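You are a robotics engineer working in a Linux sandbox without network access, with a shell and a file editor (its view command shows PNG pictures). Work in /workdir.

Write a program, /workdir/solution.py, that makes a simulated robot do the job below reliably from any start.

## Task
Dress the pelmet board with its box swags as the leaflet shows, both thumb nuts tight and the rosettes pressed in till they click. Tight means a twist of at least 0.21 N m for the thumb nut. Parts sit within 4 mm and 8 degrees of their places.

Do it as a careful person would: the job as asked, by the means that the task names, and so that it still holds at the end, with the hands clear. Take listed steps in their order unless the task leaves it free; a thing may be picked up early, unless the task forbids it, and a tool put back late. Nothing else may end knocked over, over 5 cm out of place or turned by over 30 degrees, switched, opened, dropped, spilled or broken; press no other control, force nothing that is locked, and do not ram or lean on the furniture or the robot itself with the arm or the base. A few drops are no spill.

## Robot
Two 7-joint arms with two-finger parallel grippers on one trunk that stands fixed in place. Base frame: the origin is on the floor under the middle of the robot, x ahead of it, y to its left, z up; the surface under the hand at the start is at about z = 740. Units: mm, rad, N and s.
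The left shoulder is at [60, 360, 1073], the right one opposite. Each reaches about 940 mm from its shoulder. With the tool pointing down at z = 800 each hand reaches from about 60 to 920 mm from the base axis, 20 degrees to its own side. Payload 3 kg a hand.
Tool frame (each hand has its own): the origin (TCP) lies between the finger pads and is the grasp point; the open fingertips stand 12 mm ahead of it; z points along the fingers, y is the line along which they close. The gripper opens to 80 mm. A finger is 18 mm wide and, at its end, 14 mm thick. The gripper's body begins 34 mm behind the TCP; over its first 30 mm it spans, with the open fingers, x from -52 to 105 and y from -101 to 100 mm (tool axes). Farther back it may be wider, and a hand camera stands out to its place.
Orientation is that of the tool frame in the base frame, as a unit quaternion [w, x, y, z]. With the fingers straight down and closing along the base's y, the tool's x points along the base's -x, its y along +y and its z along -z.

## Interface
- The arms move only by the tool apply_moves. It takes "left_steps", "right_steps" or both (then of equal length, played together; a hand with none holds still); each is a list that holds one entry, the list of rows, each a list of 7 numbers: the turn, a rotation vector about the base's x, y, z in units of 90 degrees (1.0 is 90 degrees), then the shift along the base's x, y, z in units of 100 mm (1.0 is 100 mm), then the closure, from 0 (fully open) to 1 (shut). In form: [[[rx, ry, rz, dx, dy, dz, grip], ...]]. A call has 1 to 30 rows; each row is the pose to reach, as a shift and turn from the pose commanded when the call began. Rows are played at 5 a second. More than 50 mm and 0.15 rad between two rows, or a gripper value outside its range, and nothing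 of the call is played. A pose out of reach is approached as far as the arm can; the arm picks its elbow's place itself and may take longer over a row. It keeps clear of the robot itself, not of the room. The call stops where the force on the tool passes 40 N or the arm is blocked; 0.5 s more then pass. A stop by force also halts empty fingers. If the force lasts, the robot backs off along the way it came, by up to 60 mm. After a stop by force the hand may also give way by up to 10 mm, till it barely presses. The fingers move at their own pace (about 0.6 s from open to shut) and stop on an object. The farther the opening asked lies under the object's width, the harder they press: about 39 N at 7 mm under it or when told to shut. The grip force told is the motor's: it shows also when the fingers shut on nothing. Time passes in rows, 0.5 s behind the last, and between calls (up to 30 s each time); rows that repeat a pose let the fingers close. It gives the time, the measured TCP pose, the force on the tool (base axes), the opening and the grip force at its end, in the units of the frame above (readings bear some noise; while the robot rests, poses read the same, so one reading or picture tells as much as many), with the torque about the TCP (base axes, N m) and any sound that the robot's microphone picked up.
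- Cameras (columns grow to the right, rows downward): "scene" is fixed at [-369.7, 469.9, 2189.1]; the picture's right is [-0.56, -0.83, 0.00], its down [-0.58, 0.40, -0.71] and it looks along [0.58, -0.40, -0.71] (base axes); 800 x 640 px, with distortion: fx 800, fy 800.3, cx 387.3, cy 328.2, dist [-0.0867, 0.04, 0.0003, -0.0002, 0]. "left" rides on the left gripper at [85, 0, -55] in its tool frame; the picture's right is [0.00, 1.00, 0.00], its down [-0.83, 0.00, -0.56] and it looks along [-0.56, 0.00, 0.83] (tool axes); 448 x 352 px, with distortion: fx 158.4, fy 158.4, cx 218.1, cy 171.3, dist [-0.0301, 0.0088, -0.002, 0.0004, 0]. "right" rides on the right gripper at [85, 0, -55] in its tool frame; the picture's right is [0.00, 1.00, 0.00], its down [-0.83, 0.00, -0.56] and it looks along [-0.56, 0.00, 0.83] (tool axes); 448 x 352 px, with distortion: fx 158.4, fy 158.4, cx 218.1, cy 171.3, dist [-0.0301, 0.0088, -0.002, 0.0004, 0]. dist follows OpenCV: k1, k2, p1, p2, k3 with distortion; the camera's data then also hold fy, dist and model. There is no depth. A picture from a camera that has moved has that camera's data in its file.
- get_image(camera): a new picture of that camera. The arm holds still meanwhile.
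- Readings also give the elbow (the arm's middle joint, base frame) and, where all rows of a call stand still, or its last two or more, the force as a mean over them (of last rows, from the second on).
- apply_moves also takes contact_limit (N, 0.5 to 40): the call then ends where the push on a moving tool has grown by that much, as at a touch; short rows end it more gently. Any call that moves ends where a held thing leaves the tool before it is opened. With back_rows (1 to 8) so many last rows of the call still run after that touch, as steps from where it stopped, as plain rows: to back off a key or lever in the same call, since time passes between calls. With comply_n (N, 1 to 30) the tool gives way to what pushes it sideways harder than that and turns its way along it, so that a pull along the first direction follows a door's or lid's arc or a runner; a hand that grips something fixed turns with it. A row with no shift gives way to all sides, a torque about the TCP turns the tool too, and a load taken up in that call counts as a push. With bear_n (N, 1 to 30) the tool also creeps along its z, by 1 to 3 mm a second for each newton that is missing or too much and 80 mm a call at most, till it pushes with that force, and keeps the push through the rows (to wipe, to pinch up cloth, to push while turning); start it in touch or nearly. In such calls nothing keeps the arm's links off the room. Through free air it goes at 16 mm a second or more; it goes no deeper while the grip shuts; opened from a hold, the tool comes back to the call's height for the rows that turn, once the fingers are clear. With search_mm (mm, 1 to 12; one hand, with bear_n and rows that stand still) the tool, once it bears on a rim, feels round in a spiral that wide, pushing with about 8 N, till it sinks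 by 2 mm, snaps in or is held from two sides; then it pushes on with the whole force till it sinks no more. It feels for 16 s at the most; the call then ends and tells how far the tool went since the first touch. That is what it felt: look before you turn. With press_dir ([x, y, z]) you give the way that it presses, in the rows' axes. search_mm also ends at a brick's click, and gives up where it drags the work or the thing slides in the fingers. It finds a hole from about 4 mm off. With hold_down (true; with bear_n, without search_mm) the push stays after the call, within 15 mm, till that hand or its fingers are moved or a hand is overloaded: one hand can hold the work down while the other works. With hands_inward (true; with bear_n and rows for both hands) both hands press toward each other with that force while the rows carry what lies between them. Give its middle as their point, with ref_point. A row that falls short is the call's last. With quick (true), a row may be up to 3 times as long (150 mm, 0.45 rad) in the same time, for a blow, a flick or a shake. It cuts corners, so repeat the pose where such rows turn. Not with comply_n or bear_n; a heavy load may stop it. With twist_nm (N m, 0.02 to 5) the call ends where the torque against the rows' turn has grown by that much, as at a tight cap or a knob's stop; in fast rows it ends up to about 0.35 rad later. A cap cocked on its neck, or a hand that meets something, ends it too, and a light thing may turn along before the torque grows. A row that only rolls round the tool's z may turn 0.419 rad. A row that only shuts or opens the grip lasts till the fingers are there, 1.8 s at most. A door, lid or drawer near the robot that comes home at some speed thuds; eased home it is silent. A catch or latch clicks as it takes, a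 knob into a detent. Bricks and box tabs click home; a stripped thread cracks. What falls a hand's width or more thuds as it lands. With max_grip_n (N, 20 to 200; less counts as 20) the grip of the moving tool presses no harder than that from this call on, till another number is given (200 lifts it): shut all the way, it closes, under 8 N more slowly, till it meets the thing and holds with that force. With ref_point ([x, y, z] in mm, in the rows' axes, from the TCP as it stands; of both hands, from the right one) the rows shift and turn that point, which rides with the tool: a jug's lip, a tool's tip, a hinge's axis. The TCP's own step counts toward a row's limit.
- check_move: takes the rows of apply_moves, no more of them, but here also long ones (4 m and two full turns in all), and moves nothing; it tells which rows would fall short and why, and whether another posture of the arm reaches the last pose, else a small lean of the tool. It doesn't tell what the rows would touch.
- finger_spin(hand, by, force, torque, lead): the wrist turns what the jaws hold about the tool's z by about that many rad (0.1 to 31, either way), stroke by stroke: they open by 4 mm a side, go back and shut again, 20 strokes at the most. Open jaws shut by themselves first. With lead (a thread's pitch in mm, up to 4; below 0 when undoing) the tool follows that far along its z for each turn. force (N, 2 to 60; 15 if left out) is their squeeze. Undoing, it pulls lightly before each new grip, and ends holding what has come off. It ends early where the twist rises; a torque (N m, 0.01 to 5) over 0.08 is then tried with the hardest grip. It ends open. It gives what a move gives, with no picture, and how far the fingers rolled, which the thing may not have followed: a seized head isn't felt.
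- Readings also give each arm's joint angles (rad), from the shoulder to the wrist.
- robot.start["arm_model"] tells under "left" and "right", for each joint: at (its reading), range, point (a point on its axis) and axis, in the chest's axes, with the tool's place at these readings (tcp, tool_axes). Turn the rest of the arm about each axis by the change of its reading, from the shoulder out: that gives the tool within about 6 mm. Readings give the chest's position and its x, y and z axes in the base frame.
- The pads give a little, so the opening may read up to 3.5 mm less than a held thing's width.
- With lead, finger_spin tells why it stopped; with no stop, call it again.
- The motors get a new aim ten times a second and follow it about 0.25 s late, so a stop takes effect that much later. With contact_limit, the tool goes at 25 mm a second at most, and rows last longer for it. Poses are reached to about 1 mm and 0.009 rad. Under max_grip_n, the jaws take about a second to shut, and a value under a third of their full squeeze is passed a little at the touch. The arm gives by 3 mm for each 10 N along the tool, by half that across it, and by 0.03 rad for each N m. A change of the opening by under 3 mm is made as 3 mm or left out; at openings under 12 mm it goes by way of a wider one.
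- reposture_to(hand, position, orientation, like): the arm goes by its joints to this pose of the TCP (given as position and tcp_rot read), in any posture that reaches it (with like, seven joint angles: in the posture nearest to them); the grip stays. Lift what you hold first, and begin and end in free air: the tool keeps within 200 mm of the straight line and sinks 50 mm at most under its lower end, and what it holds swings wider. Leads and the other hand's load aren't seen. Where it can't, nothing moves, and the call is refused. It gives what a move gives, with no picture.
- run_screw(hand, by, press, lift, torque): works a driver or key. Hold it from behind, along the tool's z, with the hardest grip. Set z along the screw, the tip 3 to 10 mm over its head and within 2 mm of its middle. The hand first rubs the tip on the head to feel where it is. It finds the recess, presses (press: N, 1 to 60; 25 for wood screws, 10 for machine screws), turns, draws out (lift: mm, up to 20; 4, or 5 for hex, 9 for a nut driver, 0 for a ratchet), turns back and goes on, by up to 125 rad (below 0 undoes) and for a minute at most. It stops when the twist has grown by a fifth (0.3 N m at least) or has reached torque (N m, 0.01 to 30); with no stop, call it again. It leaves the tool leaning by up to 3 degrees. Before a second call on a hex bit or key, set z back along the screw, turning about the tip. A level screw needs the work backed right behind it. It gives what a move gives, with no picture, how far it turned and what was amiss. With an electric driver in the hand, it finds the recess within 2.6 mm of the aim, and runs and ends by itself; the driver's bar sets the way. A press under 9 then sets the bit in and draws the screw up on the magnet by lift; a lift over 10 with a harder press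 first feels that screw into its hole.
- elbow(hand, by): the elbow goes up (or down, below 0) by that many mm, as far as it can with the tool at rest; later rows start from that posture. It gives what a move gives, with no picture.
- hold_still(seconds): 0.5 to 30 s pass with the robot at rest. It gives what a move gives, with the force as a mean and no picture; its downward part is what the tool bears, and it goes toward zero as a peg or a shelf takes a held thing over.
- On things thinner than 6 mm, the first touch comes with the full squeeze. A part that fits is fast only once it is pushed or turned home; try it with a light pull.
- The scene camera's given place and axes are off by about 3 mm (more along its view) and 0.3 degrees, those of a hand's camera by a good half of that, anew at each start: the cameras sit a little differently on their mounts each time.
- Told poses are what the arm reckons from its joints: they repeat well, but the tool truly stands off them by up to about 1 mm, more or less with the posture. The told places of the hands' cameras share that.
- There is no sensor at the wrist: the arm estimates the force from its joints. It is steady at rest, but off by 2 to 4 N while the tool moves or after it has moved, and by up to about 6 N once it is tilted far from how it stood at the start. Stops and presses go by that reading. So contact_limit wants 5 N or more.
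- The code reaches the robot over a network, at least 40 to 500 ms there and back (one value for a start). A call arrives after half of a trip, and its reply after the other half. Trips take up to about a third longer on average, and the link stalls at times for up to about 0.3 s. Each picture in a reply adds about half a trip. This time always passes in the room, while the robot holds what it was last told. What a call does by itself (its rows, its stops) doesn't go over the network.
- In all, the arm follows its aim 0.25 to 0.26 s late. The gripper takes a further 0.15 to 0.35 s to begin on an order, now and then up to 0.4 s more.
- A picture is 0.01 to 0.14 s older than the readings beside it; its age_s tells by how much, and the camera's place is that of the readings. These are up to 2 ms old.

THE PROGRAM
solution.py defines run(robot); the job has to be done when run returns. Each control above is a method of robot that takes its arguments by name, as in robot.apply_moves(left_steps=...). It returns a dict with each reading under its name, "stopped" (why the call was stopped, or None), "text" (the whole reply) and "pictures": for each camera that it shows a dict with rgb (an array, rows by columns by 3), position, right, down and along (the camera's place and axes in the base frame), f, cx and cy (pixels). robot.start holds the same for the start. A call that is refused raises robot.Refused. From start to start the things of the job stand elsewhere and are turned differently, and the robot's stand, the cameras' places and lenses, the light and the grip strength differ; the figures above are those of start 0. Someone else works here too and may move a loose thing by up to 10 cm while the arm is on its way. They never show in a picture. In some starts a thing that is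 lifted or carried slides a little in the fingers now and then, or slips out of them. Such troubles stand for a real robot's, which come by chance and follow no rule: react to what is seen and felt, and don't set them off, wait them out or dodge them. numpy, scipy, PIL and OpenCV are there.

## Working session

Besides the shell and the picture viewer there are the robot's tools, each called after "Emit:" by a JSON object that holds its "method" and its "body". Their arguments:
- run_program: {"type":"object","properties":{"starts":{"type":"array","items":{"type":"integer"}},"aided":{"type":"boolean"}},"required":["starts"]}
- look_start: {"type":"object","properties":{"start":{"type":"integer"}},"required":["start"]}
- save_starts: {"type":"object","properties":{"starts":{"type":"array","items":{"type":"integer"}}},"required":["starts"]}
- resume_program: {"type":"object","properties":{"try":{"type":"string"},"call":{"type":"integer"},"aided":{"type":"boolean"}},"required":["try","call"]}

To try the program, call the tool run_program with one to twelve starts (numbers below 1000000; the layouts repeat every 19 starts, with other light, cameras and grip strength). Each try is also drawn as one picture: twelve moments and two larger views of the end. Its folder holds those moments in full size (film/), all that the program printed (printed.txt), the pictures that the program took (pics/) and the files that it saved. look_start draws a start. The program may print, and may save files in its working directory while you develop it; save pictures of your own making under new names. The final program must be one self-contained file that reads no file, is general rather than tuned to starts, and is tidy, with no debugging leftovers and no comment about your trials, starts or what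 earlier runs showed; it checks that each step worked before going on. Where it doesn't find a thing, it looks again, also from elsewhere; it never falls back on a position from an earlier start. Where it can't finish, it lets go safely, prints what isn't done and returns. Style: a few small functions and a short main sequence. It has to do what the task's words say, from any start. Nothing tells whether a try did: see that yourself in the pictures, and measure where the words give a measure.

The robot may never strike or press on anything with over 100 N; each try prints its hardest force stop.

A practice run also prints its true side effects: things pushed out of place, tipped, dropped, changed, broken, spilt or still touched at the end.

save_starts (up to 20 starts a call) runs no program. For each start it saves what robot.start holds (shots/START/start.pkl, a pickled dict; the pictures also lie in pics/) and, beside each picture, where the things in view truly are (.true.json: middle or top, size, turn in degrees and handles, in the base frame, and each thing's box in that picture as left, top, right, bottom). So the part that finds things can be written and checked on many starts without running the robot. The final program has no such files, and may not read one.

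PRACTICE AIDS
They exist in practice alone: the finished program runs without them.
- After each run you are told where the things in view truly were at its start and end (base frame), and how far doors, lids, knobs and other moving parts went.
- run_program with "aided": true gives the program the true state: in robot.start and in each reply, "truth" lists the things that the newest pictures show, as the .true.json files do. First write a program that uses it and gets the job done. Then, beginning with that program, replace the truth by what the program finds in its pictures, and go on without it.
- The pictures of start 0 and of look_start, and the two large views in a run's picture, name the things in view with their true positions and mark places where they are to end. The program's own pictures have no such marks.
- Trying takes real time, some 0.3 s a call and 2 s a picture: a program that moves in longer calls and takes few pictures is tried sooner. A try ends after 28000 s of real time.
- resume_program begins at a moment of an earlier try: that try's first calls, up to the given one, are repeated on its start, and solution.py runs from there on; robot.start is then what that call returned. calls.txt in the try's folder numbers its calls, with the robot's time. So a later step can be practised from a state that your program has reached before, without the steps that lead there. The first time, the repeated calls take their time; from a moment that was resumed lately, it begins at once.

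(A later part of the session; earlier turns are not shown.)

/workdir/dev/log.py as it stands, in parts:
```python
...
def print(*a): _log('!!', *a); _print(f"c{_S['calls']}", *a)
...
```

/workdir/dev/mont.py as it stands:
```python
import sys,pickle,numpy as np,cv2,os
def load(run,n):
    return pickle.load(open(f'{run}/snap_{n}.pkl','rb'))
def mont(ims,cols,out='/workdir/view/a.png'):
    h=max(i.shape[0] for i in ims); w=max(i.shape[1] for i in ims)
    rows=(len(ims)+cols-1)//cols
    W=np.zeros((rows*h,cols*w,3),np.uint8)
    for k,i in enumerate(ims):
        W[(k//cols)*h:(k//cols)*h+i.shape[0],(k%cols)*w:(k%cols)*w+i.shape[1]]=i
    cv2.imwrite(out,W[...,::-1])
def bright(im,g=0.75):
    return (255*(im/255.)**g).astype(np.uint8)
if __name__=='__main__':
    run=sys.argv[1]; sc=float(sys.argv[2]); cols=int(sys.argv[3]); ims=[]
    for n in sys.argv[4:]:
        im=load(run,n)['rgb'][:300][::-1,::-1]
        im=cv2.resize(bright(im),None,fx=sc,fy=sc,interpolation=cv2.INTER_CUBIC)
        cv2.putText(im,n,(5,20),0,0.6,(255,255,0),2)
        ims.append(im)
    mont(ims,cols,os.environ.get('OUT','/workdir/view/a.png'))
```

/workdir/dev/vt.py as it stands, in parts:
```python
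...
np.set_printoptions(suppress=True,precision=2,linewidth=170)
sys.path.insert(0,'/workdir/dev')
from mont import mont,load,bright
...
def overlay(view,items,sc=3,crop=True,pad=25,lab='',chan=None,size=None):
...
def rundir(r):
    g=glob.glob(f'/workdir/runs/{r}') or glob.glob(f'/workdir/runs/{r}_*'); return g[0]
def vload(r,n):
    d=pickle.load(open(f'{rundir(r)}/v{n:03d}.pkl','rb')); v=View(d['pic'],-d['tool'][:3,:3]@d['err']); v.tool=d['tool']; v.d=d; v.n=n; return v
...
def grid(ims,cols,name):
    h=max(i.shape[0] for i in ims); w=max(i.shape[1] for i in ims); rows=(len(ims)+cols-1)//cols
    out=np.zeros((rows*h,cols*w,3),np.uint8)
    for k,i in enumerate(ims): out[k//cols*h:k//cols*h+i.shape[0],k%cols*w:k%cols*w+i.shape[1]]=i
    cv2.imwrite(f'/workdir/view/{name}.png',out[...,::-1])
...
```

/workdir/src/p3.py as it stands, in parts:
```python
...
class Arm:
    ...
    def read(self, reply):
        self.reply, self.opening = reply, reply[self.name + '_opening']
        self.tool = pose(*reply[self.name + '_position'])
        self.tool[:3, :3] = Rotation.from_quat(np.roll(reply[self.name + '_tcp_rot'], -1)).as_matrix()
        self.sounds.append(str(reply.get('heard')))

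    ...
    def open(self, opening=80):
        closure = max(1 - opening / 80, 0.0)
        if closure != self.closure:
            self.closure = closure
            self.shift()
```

Emit:
{"method": "run_program", "body": {"starts": [110,112,113,114,115,116,117,118,119,120,121,129], "aided": true}}

```text
start 110: the program ran to its end; ended at 360 s after 193 calls; force stops 0; side effects: none; picture: runs/039_start110/film.png
truly, at the start (base frame, mm): sample swag middle [581.0, -249.0, 815.0], turned -135.0 degrees; sample swag middle [37.0, -793.0, 815.0], turned -135.0 degrees; pleated tail middle [632.0, -405.0, 832.0], turned -135.0 degrees; pleated tail middle [193.0, -844.0, 832.0], turned -135.0 degrees; fabric bell middle [701.0, -334.0, 858.0], turned -135.0 degrees; cover strip middle [365.0, -569.0, 756.0], turned -137.0 degrees; thumb nut middle [324.0, -480.0, 747.0], turned -151.0 degrees; gold rosette middle [146.0, -930.0, 814.0], turned -135.0 degrees; thumb nut middle [244.0, -556.0, 747.0], turned -119.0 degrees; gold rosette middle [95.0, -980.0, 814.0], turned -135.0 degrees
truly, at the end (base frame, mm): sample swag middle [488.0, -540.0, 870.0], turned -135.0 degrees; sample swag middle [327.0, -701.0, 870.0], turned -135.0 degrees; pleated tail middle [549.0, -476.0, 851.0], turned -135.0 degrees; pleated tail middle [214.0, -774.0, 767.0], turned -72.0 degrees; fabric bell middle [405.0, -617.0, 877.0], turned -135.0 degrees; cover strip middle [322.0, -526.0, 756.0], turned -135.0 degrees; thumb nut middle [369.0, -397.0, 747.0], turned -152.0 degrees; gold rosette middle [146.0, -930.0, 814.0], turned -135.0 degrees; thumb nut middle [192.0, -574.0, 747.0], turned -111.0 degrees; gold rosette middle [95.0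, -980.0, 814.0], turned -135.0 degrees
c173 stopped in row 4 (right hand): the held thing left the tool; 3 more tries
c180 no tail is to be seen; 2 more tries
c186 no tail is to be seen; 1 more tries
c192 no tail is to be seen; 0 more tries
c192 Gave up: no tail is to be seen. Not done: the right tail, the cover strip, the right thumb nut, tightening it, the left thumb nut, tightening it, the left rosette, pressing it in, the right rosette, pressing it in

start 112: the program ran to its end; ended at 512 s after 290 calls; force stops 0; side effects: none; picture: runs/039_start112/film.png
truly, at the start (base frame, mm): sample swag middle [587.0, 235.0, 815.0], turned -90.0 degrees; sample swag middle [587.0, -535.0, 815.0], turned -90.0 degrees; pleated tail middle [733.0, 160.0, 832.0], turned -90.0 degrees; pleated tail middle [733.0, -460.0, 832.0], turned -90.0 degrees; fabric bell middle [732.0, 260.0, 858.0], turned -90.0 degrees; cover strip middle [646.0, -141.0, 756.0], turned -86.0 degrees; thumb nut middle [543.0, -99.0, 747.0], turned -86.0 degrees; gold rosette middle [760.0, -554.0, 814.0], turned -90.0 degrees; thumb nut middle [548.0, -214.0, 747.0], turned -82.0 degrees; gold rosette middle [760.0, -626.0, 814.0], turned -90.0 degrees
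truly, at the end (base frame, mm): sample swag middle [726.0, -36.0, 870.0], turned -90.0 degrees; sample swag middle [727.0, -265.0, 870.0], turned -90.0 degrees; pleated tail middle [723.0, 52.0, 851.0], turned -90.0 degrees; pleated tail middle [724.0, -352.0, 851.0], turned -90.0 degrees; fabric bell middle [722.0, -150.0, 877.0], turned -90.0 degrees; cover strip middle [751.0, -150.0, 943.0], turned -90.0 degrees; thumb nut middle [544.0, -15.0, 747.0], turned -86.0 degrees; gold rosette middle [760.0, -554.0, 814.0], turned -90.0 degrees; thumb nut middle [621.0, -265.0, 747.0], turned -60.0 degrees; gold rosette middle [760.0, -626.0, 814.0], turned -90.0 degrees
c175 the tail is no longer as it was gripped; 3 more tries
c259 stopped in row 4 (right hand): the held thing left the tool; 3 more tries
c268 stopped in row 11 (right hand): the force on the tool changed by as much as was asked; 2 more tries
c278 stopped in row 11 (right hand): the force on the tool changed by as much as was asked; 1 more tries
c288 stopped in row 10 (right hand): the force on the tool changed by as much as was asked; 0 more tries
c288 Gave up: stopped in row 10 (right hand): the force on the tool changed by as much as was asked. Not done: the right thumb nut, tightening it, the left thumb nut, tightening it, the left rosette, pressing it in, the right rosette, pressing it in

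start 113: the program ran to its end; ended at 338 s after 206 calls; force stops 0; side effects: none; picture: runs/039_start113/film.png
truly, at the start (base frame, mm): sample swag middle [587.0, 235.0, 815.0], turned -90.0 degrees; sample swag middle [587.0, -535.0, 815.0], turned -90.0 degrees; pleated tail middle [733.0, 160.0, 832.0], turned -90.0 degrees; pleated tail middle [733.0, -460.0, 832.0], turned -90.0 degrees; fabric bell middle [732.0, 260.0, 858.0], turned -90.0 degrees; cover strip middle [656.0, -150.0, 756.0], turned -88.0 degrees; thumb nut middle [566.0, -109.0, 747.0], turned -114.0 degrees; gold rosette middle [760.0, -554.0, 814.0], turned -90.0 degrees; thumb nut middle [546.0, -185.0, 747.0], turned -79.0 degrees; gold rosette middle [760.0, -626.0, 814.0], turned -90.0 degrees
truly, at the end (base frame, mm): sample swag middle [727.0, -36.0, 870.0], turned -90.0 degrees; sample swag middle [727.0, -265.0, 870.0], turned -90.0 degrees; pleated tail middle [733.0, 160.0, 832.0], turned -90.0 degrees; pleated tail middle [733.0, -460.0, 832.0], turned -90.0 degrees; fabric bell middle [689.0, 261.0, 796.0], turned -90.0 degrees; cover strip middle [600.0, -150.0, 756.0], turned -90.0 degrees; thumb nut middle [545.0, -26.0, 747.0], turned -113.0 degrees; gold rosette middle [760.0, -554.0, 814.0], turned -90.0 degrees; thumb nut middle [542.0, -276.0, 747.0], turned -79.0 degrees; gold rosette middle [760.0, -626.0, 814.0], turned -90.0 degrees
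c149 stopped in row 3 (left hand): the held thing left the tool; 3 more tries
c169 no bell is to be seen; 2 more tries
c187 no bell is to be seen; 1 more tries
c205 no bell is to be seen; 0 more tries
c205 Gave up: no bell is to be seen. Not done: the bell, the left tail, the right tail, the cover strip, the right thumb nut, tightening it, the left thumb nut, tightening it, the left rosette, pressing it in, the right rosette, pressing it in

start 114: the program ran to its end; ended at 1044 s after 374 calls; force stops 0; side effects: none; picture: runs/039_start114/film.png
truly, at the start (base frame, mm): sample swag middle [587.0, 235.0, 815.0], turned -90.0 degrees; sample swag middle [587.0, -535.0, 815.0], turned -90.0 degrees; pleated tail middle [733.0, 160.0, 832.0], turned -90.0 degrees; pleated tail middle [733.0, -460.0, 832.0], turned -90.0 degrees; fabric bell middle [732.0, 260.0, 858.0], turned -90.0 degrees; cover strip middle [647.0, -173.0, 756.0], turned -90.0 degrees; thumb nut middle [576.0, -149.0, 747.0], turned -62.0 degrees; gold rosette middle [760.0, -554.0, 814.0], turned -90.0 degrees; thumb nut middle [548.0, -91.0, 747.0], turned -84.0 degrees; gold rosette middle [760.0, -626.0, 814.0], turned -90.0 degrees
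truly, at the end (base frame, mm): sample swag middle [726.0, -36.0, 870.0], turned -90.0 degrees; sample swag middle [727.0, -265.0, 870.0], turned -90.0 degrees; pleated tail middle [722.0, 52.0, 851.0], turned -90.0 degrees; pleated tail middle [723.0, -353.0, 852.0], turned -89.0 degrees; fabric bell middle [722.0, -150.0, 877.0], turned -90.0 degrees; cover strip middle [751.0, -150.0, 943.0], turned -90.0 degrees; thumb nut middle [764.0, -260.0, 956.0], turned -80.0 degrees; gold rosette middle [714.0, 52.0, 943.0], turned -90.0 degrees; thumb nut middle [764.0, -40.0, 956.0], turned -94.0 degrees; gold rosette middle [716.0, -352.0, 943.0], turned -90.0 degrees

start 115: the program ran to its end; ended at 1125 s after 475 calls; force stops 0; side effects: none; picture: runs/039_start115/film.png
truly, at the start (base frame, mm): sample swag middle [587.0, 235.0, 815.0], turned -90.0 degrees; sample swag middle [587.0, -535.0, 815.0], turned -90.0 degrees; pleated tail middle [733.0, 160.0, 832.0], turned -90.0 degrees; pleated tail middle [733.0, -460.0, 832.0], turned -90.0 degrees; fabric bell middle [732.0, 260.0, 858.0], turned -90.0 degrees; cover strip middle [665.0, -131.0, 756.0], turned -95.0 degrees; thumb nut middle [560.0, -51.0, 747.0], turned -120.0 degrees; gold rosette middle [761.0, -554.0, 814.0], turned -90.0 degrees; thumb nut middle [583.0, -153.0, 747.0], turned -87.0 degrees; gold rosette middle [761.0, -626.0, 814.0], turned -90.0 degrees
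truly, at the end (base frame, mm): sample swag middle [727.0, -35.0, 870.0], turned -90.0 degrees; sample swag middle [727.0, -265.0, 870.0], turned -90.0 degrees; pleated tail middle [723.0, 53.0, 852.0], turned -90.0 degrees; pleated tail middle [724.0, -353.0, 852.0], turned -90.0 degrees; fabric bell middle [722.0, -150.0, 877.0], turned -90.0 degrees; cover strip middle [752.0, -150.0, 943.0], turned -90.0 degrees; thumb nut middle [764.0, -260.0, 956.0], turned -125.0 degrees; gold rosette middle [715.0, 51.0, 943.0], turned -90.0 degrees; thumb nut middle [764.0, -40.0, 956.0], turned -93.0 degrees; gold rosette middle [716.0, -353.0, 943.0], turned -90.0 degrees
c111 the swag is no longer as it was gripped; 3 more tries
c311 the thumb nut does not go on; 3 more tries
c371 the thumb nut is no longer as it was gripped; 3 more tries

start 116: the program ran to its end; ended at 1095 s after 399 calls; force stops 0; side effects: none; picture: runs/039_start116/film.png
truly, at the start (base frame, mm): sample swag middle [587.0, 235.0, 815.0], turned -90.0 degrees; sample swag middle [587.0, -535.0, 815.0], turned -90.0 degrees; pleated tail middle [733.0, 160.0, 832.0], turned -90.0 degrees; pleated tail middle [733.0, -460.0, 832.0], turned -90.0 degrees; fabric bell middle [732.0, 260.0, 858.0], turned -90.0 degrees; cover strip middle [650.0, -171.0, 756.0], turned -90.0 degrees; thumb nut middle [586.0, -142.0, 747.0], turned -96.0 degrees; gold rosette middle [760.0, -554.0, 814.0], turned -90.0 degrees; thumb nut middle [573.0, -209.0, 747.0], turned -102.0 degrees; gold rosette middle [760.0, -626.0, 814.0], turned -90.0 degrees
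truly, at the end (base frame, mm): sample swag middle [727.0, -36.0, 870.0], turned -90.0 degrees; sample swag middle [727.0, -264.0, 870.0], turned -90.0 degrees; pleated tail middle [724.0, 52.0, 851.0], turned -90.0 degrees; pleated tail middle [723.0, -351.0, 852.0], turned -91.0 degrees; fabric bell middle [722.0, -150.0, 877.0], turned -90.0 degrees; cover strip middle [752.0, -149.0, 943.0], turned -90.0 degrees; thumb nut middle [764.0, -40.0, 956.0], turned -118.0 degrees; gold rosette middle [716.0, 52.0, 943.0], turned -90.0 degrees; thumb nut middle [764.0, -260.0, 956.0], turned -120.0 degrees; gold rosette middle [715.0, -351.0, 943.0], turned -90.0 degrees

start 117: the program ran to its end; ended at 952 s after 367 calls; force stops 0; side effects: none; picture: runs/039_start117/film.png
truly, at the start (base frame, mm): sample swag middle [587.0, 235.0, 815.0], turned -90.0 degrees; sample swag middle [587.0, -535.0, 815.0], turned -90.0 degrees; pleated tail middle [733.0, 160.0, 832.0], turned -90.0 degrees; pleated tail middle [733.0, -460.0, 832.0], turned -90.0 degrees; fabric bell middle [732.0, 260.0, 858.0], turned -90.0 degrees; cover strip middle [657.0, -127.0, 756.0], turned -90.0 degrees; thumb nut middle [576.0, -159.0, 747.0], turned -100.0 degrees; gold rosette middle [760.0, -554.0, 814.0], turned -90.0 degrees; thumb nut middle [569.0, -102.0, 747.0], turned -119.0 degrees; gold rosette middle [760.0, -626.0, 814.0], turned -90.0 degrees
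truly, at the end (base frame, mm): sample swag middle [727.0, -36.0, 870.0], turned -90.0 degrees; sample swag middle [727.0, -265.0, 870.0], turned -90.0 degrees; pleated tail middle [723.0, 52.0, 852.0], turned -90.0 degrees; pleated tail middle [723.0, -353.0, 852.0], turned -90.0 degrees; fabric bell middle [722.0, -151.0, 878.0], turned -90.0 degrees; cover strip middle [751.0, -151.0, 943.0], turned -90.0 degrees; thumb nut middle [764.0, -40.0, 956.0], turned -115.0 degrees; gold rosette middle [714.0, 51.0, 943.0], turned -90.0 degrees; thumb nut middle [764.0, -260.0, 956.0], turned -124.0 degrees; gold rosette middle [714.0, -353.0, 943.0], turned -90.0 degrees

start 118: the program ran to its end; ended at 941 s after 383 calls; force stops 0; side effects: none; picture: runs/039_start118/film.png
truly, at the start (base frame, mm): sample swag middle [587.0, 235.0, 815.0], turned -90.0 degrees; sample swag middle [587.0, -535.0, 815.0], turned -90.0 degrees; pleated tail middle [733.0, 160.0, 832.0], turned -90.0 degrees; pleated tail middle [733.0, -460.0, 832.0], turned -90.0 degrees; fabric bell middle [732.0, 260.0, 858.0], turned -90.0 degrees; cover strip middle [667.0, -142.0, 756.0], turned -99.0 degrees; thumb nut middle [555.0, -64.0, 747.0], turned -104.0 degrees; gold rosette middle [760.0, -554.0, 814.0], turned -90.0 degrees; thumb nut middle [551.0, -140.0, 747.0], turned -95.0 degrees; gold rosette middle [760.0, -626.0, 814.0], turned -90.0 degrees
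truly, at the end (base frame, mm): sample swag middle [727.0, -37.0, 870.0], turned -90.0 degrees; sample swag middle [727.0, -264.0, 870.0], turned -90.0 degrees; pleated tail middle [724.0, 52.0, 852.0], turned -90.0 degrees; pleated tail middle [724.0, -352.0, 851.0], turned -90.0 degrees; fabric bell middle [722.0, -151.0, 878.0], turned -90.0 degrees; cover strip middle [752.0, -150.0, 943.0], turned -90.0 degrees; thumb nut middle [764.0, -260.0, 956.0], turned -121.0 degrees; gold rosette middle [715.0, 52.0, 943.0], turned -90.0 degrees; thumb nut middle [764.0, -40.0, 956.0], turned -109.0 degrees; gold rosette middle [716.0, -352.0, 943.0], turned -90.0 degrees

start 119: the program ran to its end; ended at 930 s after 359 calls; force stops 0; side effects: pm nut1 on the floor; picture: runs/039_start119/film.png
truly, at the start (base frame, mm): sample swag middle [587.0, 235.0, 815.0], turned -90.0 degrees; sample swag middle [587.0, -535.0, 815.0], turned -90.0 degrees; pleated tail middle [733.0, 160.0, 832.0], turned -90.0 degrees; pleated tail middle [733.0, -460.0, 832.0], turned -90.0 degrees; fabric bell middle [732.0, 260.0, 858.0], turned -90.0 degrees; cover strip middle [641.0, -157.0, 756.0], turned -87.0 degrees; thumb nut middle [552.0, -100.0, 747.0], turned -100.0 degrees; gold rosette middle [760.0, -554.0, 814.0], turned -90.0 degrees; thumb nut middle [552.0, -173.0, 747.0], turned -115.0 degrees; gold rosette middle [760.0, -626.0, 814.0], turned -90.0 degrees
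truly, at the end (base frame, mm): sample swag middle [726.0, -36.0, 870.0], turned -90.0 degrees; sample swag middle [726.0, -265.0, 870.0], turned -90.0 degrees; pleated tail middle [724.0, 52.0, 851.0], turned -90.0 degrees; pleated tail middle [723.0, -353.0, 851.0], turned -90.0 degrees; fabric bell middle [722.0, -149.0, 878.0], turned -91.0 degrees; cover strip middle [751.0, -151.0, 943.0], turned -90.0 degrees; thumb nut middle [764.0, -260.0, 956.0], turned -125.0 degrees; gold rosette middle [760.0, -554.0, 814.0], turned -90.0 degrees; thumb nut middle [246.0, -82.0, 7.0], turned 87.0 degrees; gold rosette middle [760.0, -626.0, 814.0], turned -90.0 degrees
c183 the tail is no longer as it was gripped; 3 more tries
c262 the thumb nut is no longer as it was gripped; 3 more tries
c321 stopped in row 3 (right hand): the held thing left the tool; 3 more tries
c334 no thumb nut is to be seen; 2 more tries
c346 no thumb nut is to be seen; 1 more tries
c358 no thumb nut is to be seen; 0 more tries
c358 Gave up: no thumb nut is to be seen. Not done: the left thumb nut, tightening it, the left rosette, pressing it in, the right rosette, pressing it in

start 120: the program ran to its end; ended at 1024 s after 383 calls; force stops 0; side effects: none; picture: runs/039_start120/film.png
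truly, at the start (base frame, mm): sample swag middle [587.0, 235.0, 815.0], turned -90.0 degrees; sample swag middle [587.0, -535.0, 815.0], turned -90.0 degrees; pleated tail middle [733.0, 160.0, 832.0], turned -90.0 degrees; pleated tail middle [733.0, -460.0, 832.0], turned -90.0 degrees; fabric bell middle [732.0, 260.0, 858.0], turned -90.0 degrees; cover strip middle [679.0, -151.0, 756.0], turned -88.0 degrees; thumb nut middle [558.0, -123.0, 747.0], turned -122.0 degrees; gold rosette middle [760.0, -554.0, 814.0], turned -90.0 degrees; thumb nut middle [561.0, -233.0, 747.0], turned -81.0 degrees; gold rosette middle [760.0, -626.0, 814.0], turned -90.0 degrees
truly, at the end (base frame, mm): sample swag middle [727.0, -37.0, 870.0], turned -90.0 degrees; sample swag middle [726.0, -265.0, 870.0], turned -90.0 degrees; pleated tail middle [724.0, 52.0, 852.0], turned -90.0 degrees; pleated tail middle [723.0, -353.0, 852.0], turned -90.0 degrees; fabric bell middle [722.0, -151.0, 877.0], turned -90.0 degrees; cover strip middle [752.0, -150.0, 943.0], turned -90.0 degrees; thumb nut middle [764.0, -40.0, 956.0], turned -124.0 degrees; gold rosette middle [715.0, -352.0, 943.0], turned -90.0 degrees; thumb nut middle [764.0, -260.0, 956.0], turned -76.0 degrees; gold rosette middle [716.0, 52.0, 943.0], turned -90.0 degrees

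start 121: the program ran to its end; ended at 989 s after 391 calls; force stops 0; side effects: none; picture: runs/039_start121/film.png
truly, at the start (base frame, mm): sample swag middle [587.0, 235.0, 815.0], turned -90.0 degrees; sample swag middle [587.0, -535.0, 815.0], turned -90.0 degrees; pleated tail middle [733.0, 160.0, 832.0], turned -90.0 degrees; pleated tail middle [733.0, -460.0, 832.0], turned -90.0 degrees; fabric bell middle [732.0, 260.0, 858.0], turned -90.0 degrees; cover strip middle [650.0, -135.0, 756.0], turned -86.0 degrees; thumb nut middle [554.0, -52.0, 747.0], turned -74.0 degrees; gold rosette middle [760.0, -554.0, 814.0], turned -90.0 degrees; thumb nut middle [550.0, -140.0, 747.0], turned -80.0 degrees; gold rosette middle [760.0, -626.0, 814.0], turned -90.0 degrees
truly, at the end (base frame, mm): sample swag middle [726.0, -36.0, 870.0], turned -90.0 degrees; sample swag middle [727.0, -265.0, 870.0], turned -90.0 degrees; pleated tail middle [723.0, 52.0, 852.0], turned -90.0 degrees; pleated tail middle [724.0, -353.0, 852.0], turned -90.0 degrees; fabric bell middle [722.0, -150.0, 878.0], turned -90.0 degrees; cover strip middle [752.0, -150.0, 943.0], turned -90.0 degrees; thumb nut middle [764.0, -260.0, 956.0], turned -77.0 degrees; gold rosette middle [715.0, -352.0, 943.0], turned -90.0 degrees; thumb nut middle [764.0, -40.0, 956.0], turned -88.0 degrees; gold rosette middle [716.0, 52.0, 943.0], turned -90.0 degrees

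start 129: the program ran to its end; ended at 1028 s after 379 calls; force stops 0; side effects: none; picture: runs/039_start129/film.png
truly, at the start (base frame, mm): sample swag middle [581.0, -249.0, 815.0], turned -135.0 degrees; sample swag middle [37.0, -793.0, 815.0], turned -135.0 degrees; pleated tail middle [632.0, -405.0, 832.0], turned -135.0 degrees; pleated tail middle [193.0, -844.0, 832.0], turned -135.0 degrees; fabric bell middle [701.0, -334.0, 858.0], turned -135.0 degrees; cover strip middle [365.0, -569.0, 756.0], turned -137.0 degrees; thumb nut middle [324.0, -480.0, 747.0], turned -151.0 degrees; gold rosette middle [146.0, -930.0, 814.0], turned -135.0 degrees; thumb nut middle [244.0, -556.0, 747.0], turned -119.0 degrees; gold rosette middle [95.0, -980.0, 814.0], turned -135.0 degrees
truly, at the end (base frame, mm): sample swag middle [488.0, -540.0, 870.0], turned -135.0 degrees; sample swag middle [327.0, -701.0, 870.0], turned -135.0 degrees; pleated tail middle [548.0, -475.0, 851.0], turned -135.0 degrees; pleated tail middle [262.0, -760.0, 852.0], turned -135.0 degrees; fabric bell middle [405.0, -616.0, 878.0], turned -135.0 degrees; cover strip middle [426.0, -637.0, 943.0], turned -135.0 degrees; thumb nut middle [512.0, -569.0, 956.0], turned -169.0 degrees; gold rosette middle [257.0, -754.0, 943.0], turned -135.0 degrees; thumb nut middle [356.0, -724.0, 956.0], turned -118.0 degrees; gold rosette middle [542.0, -468.0, 943.0], turned -135.0 degrees
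```

```bash
cd /workdir
for s in 110 112 113 119; do echo "--- $s"; grep -B2 -A4 "left the tool \|left the tool$" runs/039_start$s/log.txt | grep -v "^!!\| q c\|search" | cut -c1-170 | head -8; done; echo; for s in 112 115 119; do echo "--- $s"; grep -B16 "no longer" runs/039_start$s/log.txt | grep "TRUTH\|no longer" | cut -c1-170; done
```

```text
--- 110
  c168 t317 r open/apply_ [  -3.76 -308.39   42.03   -0.14   -0.33   90.06] F [0.7, -0.9, -0.4] o 66.0   
  c170 t322 r open/apply_ [  -3.97 -309.46   -3.37   -0.1     0.24   90.06] F [1.0, -0.4, 1.1] o 49.5   
  c173 t327 r move/apply_ [ -58.7  -308.92  110.23    0.05   -0.12   90.06] F [0.6, 0.4, -0.5] o 16.8  row 4 (right hand): the held thing left the tool 
  c174 t329 r open/apply_ [ -58.84 -308.92  110.63   -0.12   -0.05   90.06] F [0.9, 0.8, -0.4] o 79.5   
      TRUTH pleated tail [ 214. -774.  767.  -72.   82.] tool [  88.92 -868.35 1074.3 ]
--- 112
  c167 t304 r open/apply_ [  -4.79 -310.11   41.79   -0.24   -0.14   89.86] F [0.0, -0.5, 2.0] o 65.5   
  c169 t309 r open/apply_ [  -3.59 -310.1    -2.81    0.27    0.12   89.86] F [-1.3, 1.8, 2.3] o 49.2   
  c170 t311 r __enter__/apply_ [  -3.79 -310.2    15.39    0.27    0.12   89.86] F [-2.3, -0.7, 0.6] o 38.2  row 5 (right hand): the held thing left the tool 
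  c176 t319 r open/apply_ [ -55.54 -202.18   41.91   -0.24    0.12   89.86] F [-1.4, 0.6, 0.3] o 80.0   
  c182 v40 home_in at [  10.41 -308.77   -7.9    -0.     -0.      0.2 ] moved [ 1.31  0.7   0.32 -0.   -0.   -0.05] [1. 1. 1.]
--
  c253 t442 r open/apply_ [-195.22 -114.79 -123.47    0.01   -0.11    0.19] F [-1.2, -0.8, 0.8] o 45.6   
  c255 t447 r open/apply_ [-195.32 -114.38 -168.57    0.01   -0.     -0.27] F [-3.6, 0.7, -0.1] o 28.8   
--- 113
  c144 t217 l open/apply_ [  -0.49  410.33   42.57   38.66    0.26 -175.67] F [0.4, 2.2, 1.0] o 73.6   
  c146 t222 l open/apply_ [  -1.7   412.23   -0.93   39.24   -0.1  -175.66] F [0.2, 2.3, 2.0] o 57.1   
  c149 t226 l move/apply_ [-57.2  411.79 106.57 -38.66   0.28 175.7 ] F [-0.3, 2.0, -0.7] o 4.2 thud row 3 (left hand): the held thing left the tool 
  c150 t228 l open/apply_ [-57.1  411.69 106.57 -38.66   0.28 175.7 ] F [-0.2, 2.1, -0.7] o 80.0   
      TRUTH fabric bell [689. 261. 796. -90.   7.] tool [ 679.57  248.63 1073.3 ]
--- 119
  c175 t330 r open/apply_ [  -4.25 -309.76   41.82    0.13   -0.     90.29] F [0.4, 0.1, 2.6] o 65.7   
  c177 t335 r open/apply_ [  -3.36 -309.16   -2.38    0.13   -0.     89.88] F [0.2, -0.1, 1.8] o 49.4   
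  c178 t336 r __enter__/apply_ [  -3.66 -308.96   15.52    0.13   -0.     89.88] F [-1.0, -0.6, 0.1] o 39.4  row 5 (right hand): the held thing left the tool 
  c184 t345 r open/apply_ [ -56.2  -201.32   42.03   -0.12   -0.13   89.8 ] F [-1.5, -0.1, 2.6] o 80.0   
  c190 v40 home_in at [  10.84 -309.24   -7.99    0.      0.      0.3 ] moved [ 0.85  0.47  0.34  0.   -0.   -0.06] [1. 1. 1.]
--
  c254 t467 r open/apply_ [-195.31  118.29 -124.25   -0.23   -0.      0.06] F [-0.2, 1.1, -0.2] o 45.8   
  c256 t472 r open/apply_ [-195.02  118.99 -167.95    0.35    0.12   -0.05] F [-1.0, 0.9, 0.3] o 28.7   

--- 112
      TRUTH pleated tail [683.  53. 878. -90.   0.] tool [682.42  51.71 968.19]
      TRUTH pleated tail [723.  52. 852. -90.   0.] tool [723.16  50.98 941.71]
      TRUTH pleated tail [725.  52. 851. -90.   1.] tool [721.88  50.72 983.61]
!! the tail is no longer as it was gripped; 3 more tries
--- 115
      TRUTH sample swag [686. -34. 895. -90.   2.] tool [690.45 -12.57 967.88]
      TRUTH sample swag [727. -35. 870. -90.   0.] tool [731.54 -11.32 942.24]
!! the swag is no longer as it was gripped; 3 more tries
      TRUTH thumb nut [ 764. -260.  956. -125.    0.] tool [ 763.92 -260.75 1007.61]
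!! the thumb nut is no longer as it was gripped; 3 more tries
--- 119
      TRUTH pleated tail [684.  52. 876. -90.   0.] tool [683.21  51.12 966.22]
      TRUTH pleated tail [724.  52. 852. -90.   0.] tool [724.12  51.09 942.15]
!! the tail is no longer as it was gripped; 3 more tries
      TRUTH cover strip [ 751. -151.  962.  -90.    1.] tool [ 750.37 -212.9   969.01]
      TRUTH cover strip [ 751. -151.  943.  -90.    0.] tool [ 750.22 -212.69  993.1 ]
      TRUTH thumb nut [ 541.  -31.  747. -109.    0.] tool [ 763.63 -261.19  999.81]
!! the thumb nut is no longer as it was gripped; 3 more tries
```

```bash
cd /workdir
python3 - <<'E'
import sys; sys.path.insert(0,'/workdir/dev')
from vt import *
import re
ims=[]
for r,k in (('039_start110',(0,1)),('039_start113',(0,1)),('038_start15',(1,)),('039_start112',(0,))):
    L=open(rundir(r)+'/log.txt').read(); L=L[L.rindex('left the tool'):]
    vs=[int(x) for x in re.findall(r' v(\d+) search',L)]
    for i in k: ims.append(overlay(vload(r,vs[i]),[],crop=False,lab=f'{r} v{vs[i]}',size=(700,470)))
grid(ims,2,'a')
E
```

```text
(no output)
```

View /workdir/view/a.png

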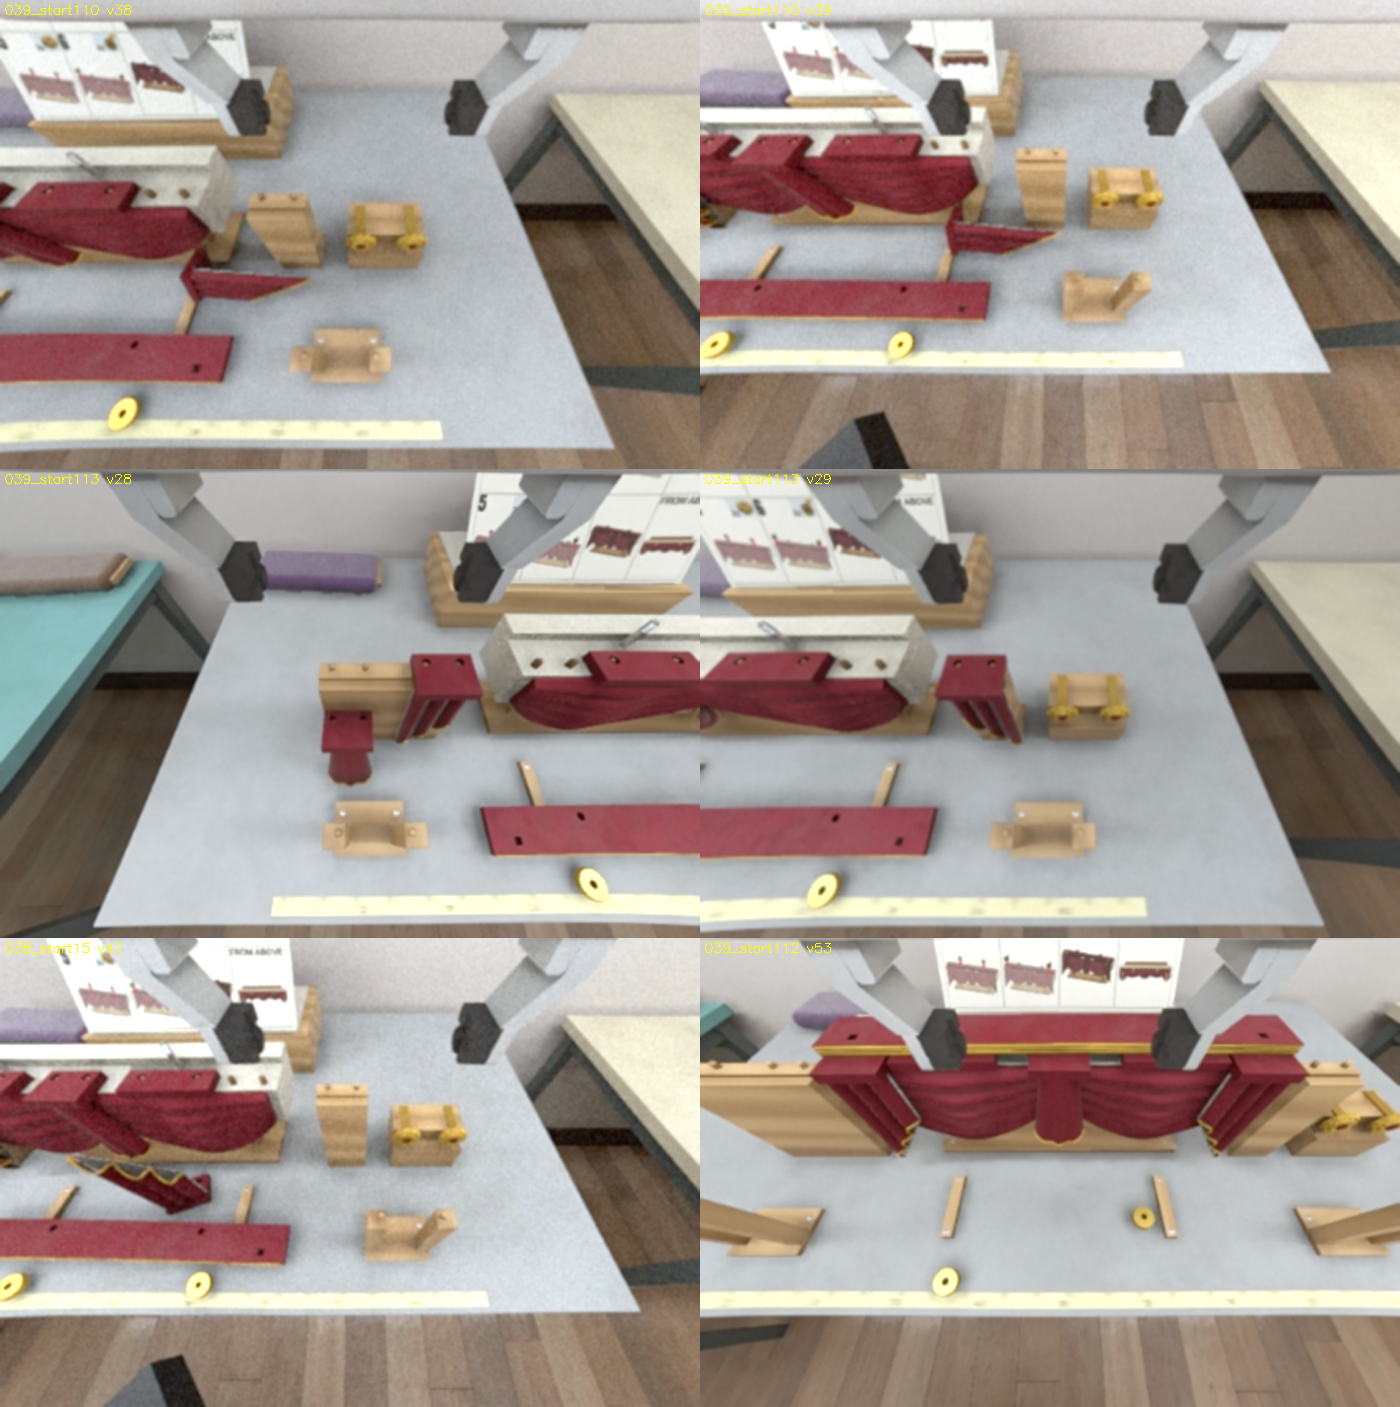

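```bash
cd /workdir && python3 - <<'E'
import sys; sys.path.insert(0,'/workdir/dev')
from vt import *
for r,n,name in (('039_start110',38,'pleated tail'),('039_start113',28,'fabric bell')):
    v=vload(r,n)
    for t in v.d['truth']:
        if t['name']==name: print(t)
import json
seen=set()
for f in glob.glob('/workdir/shots/0/pics/*.true.json'):
    d=json.load(open(f))
    for t in (d if isinstance(d,list) else d.get('things',d)):
        k=(t['name'],tuple(t['centre']))
        if k not in seen: seen.add(k); print({k:v for k,v in t.items() if k not in('box',)})
E
```

```text
{'name': 'pleated tail', 'centre': [549.0, -476.0, 851.0], 'size': [64.0, 50.0, 171.0], 'yaw': -135.0, 'tilt': 1, 'foot_top_z': [766.0, 937.0]}
{'name': 'pleated tail', 'centre': [214.0, -774.0, 767.0], 'size': [64.0, 50.0, 171.0], 'yaw': -72.0, 'tilt': 82, 'foot_top_z': [718.0, 816.0]}
{'name': 'fabric bell', 'centre': [689.0, 261.0, 796.0], 'size': [64.0, 53.0, 119.0], 'yaw': -90.0, 'tilt': 7, 'foot_top_z': [733.0, 858.0]}
{'name': 'sample swag', 'centre': [587.0, 235.0, 815.0], 'size': [222.0, 43.0, 134.0], 'yaw': -90.0, 'tilt': 0, 'foot_top_z': [748.0, 882.0]}
{'name': 'sample swag', 'centre': [587.0, -535.0, 815.0], 'size': [222.0, 43.0, 134.0], 'yaw': -90.0, 'tilt': 0, 'foot_top_z': [748.0, 882.0]}
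{'name': 'pleated tail', 'centre': [733.0, 160.0, 832.0], 'size': [64.0, 50.0, 171.0], 'yaw': -90.0, 'tilt': 0, 'foot_top_z': [747.0, 918.0]}
{'name': 'pleated tail', 'centre': [733.0, -460.0, 832.0], 'size': [64.0, 50.0, 171.0], 'yaw': -90.0, 'tilt': 0, 'foot_top_z': [747.0, 918.0]}
{'name': 'fabric bell', 'centre': [732.0, 260.0, 858.0], 'size': [64.0, 53.0, 119.0], 'yaw': -90.0, 'tilt': 0, 'foot_top_z': [799.0, 918.0]}
{'name': 'cover strip', 'centre': [647.0, -173.0, 756.0], 'size': [472.0, 52.0, 12.0], 'yaw': -90.0, 'tilt': 0, 'foot_top_z': [750.0, 762.0]}
{'name': 'thumb nut', 'centre': [576.0, -149.0, 747.0], 'size': [30.0, 30.0, 15.0], 'yaw': -62.0, 'tilt': 0, 'foot_top_z': [740.0, 755.0]}
{'name': 'gold rosette', 'centre': [760.0, -554.0, 814.0], 'size': [44.0, 63.0, 44.0], 'yaw': -90.0, 'tilt': 1, 'foot_top_z': [792.0, 837.0]}
{'name': 'thumb nut', 'centre': [548.0, -91.0, 747.0], 'size': [30.0, 30.0, 15.0], 'yaw': -84.0, 'tilt': 0, 'foot_top_z': [740.0, 755.0]}
{'name': 'gold rosette', 'centre': [760.0, -626.0, 814.0], 'size': [44.0, 63.0, 44.0], 'yaw': -90.0, 'tilt': 1, 'foot_top_z': [792.0, 837.0]}
```

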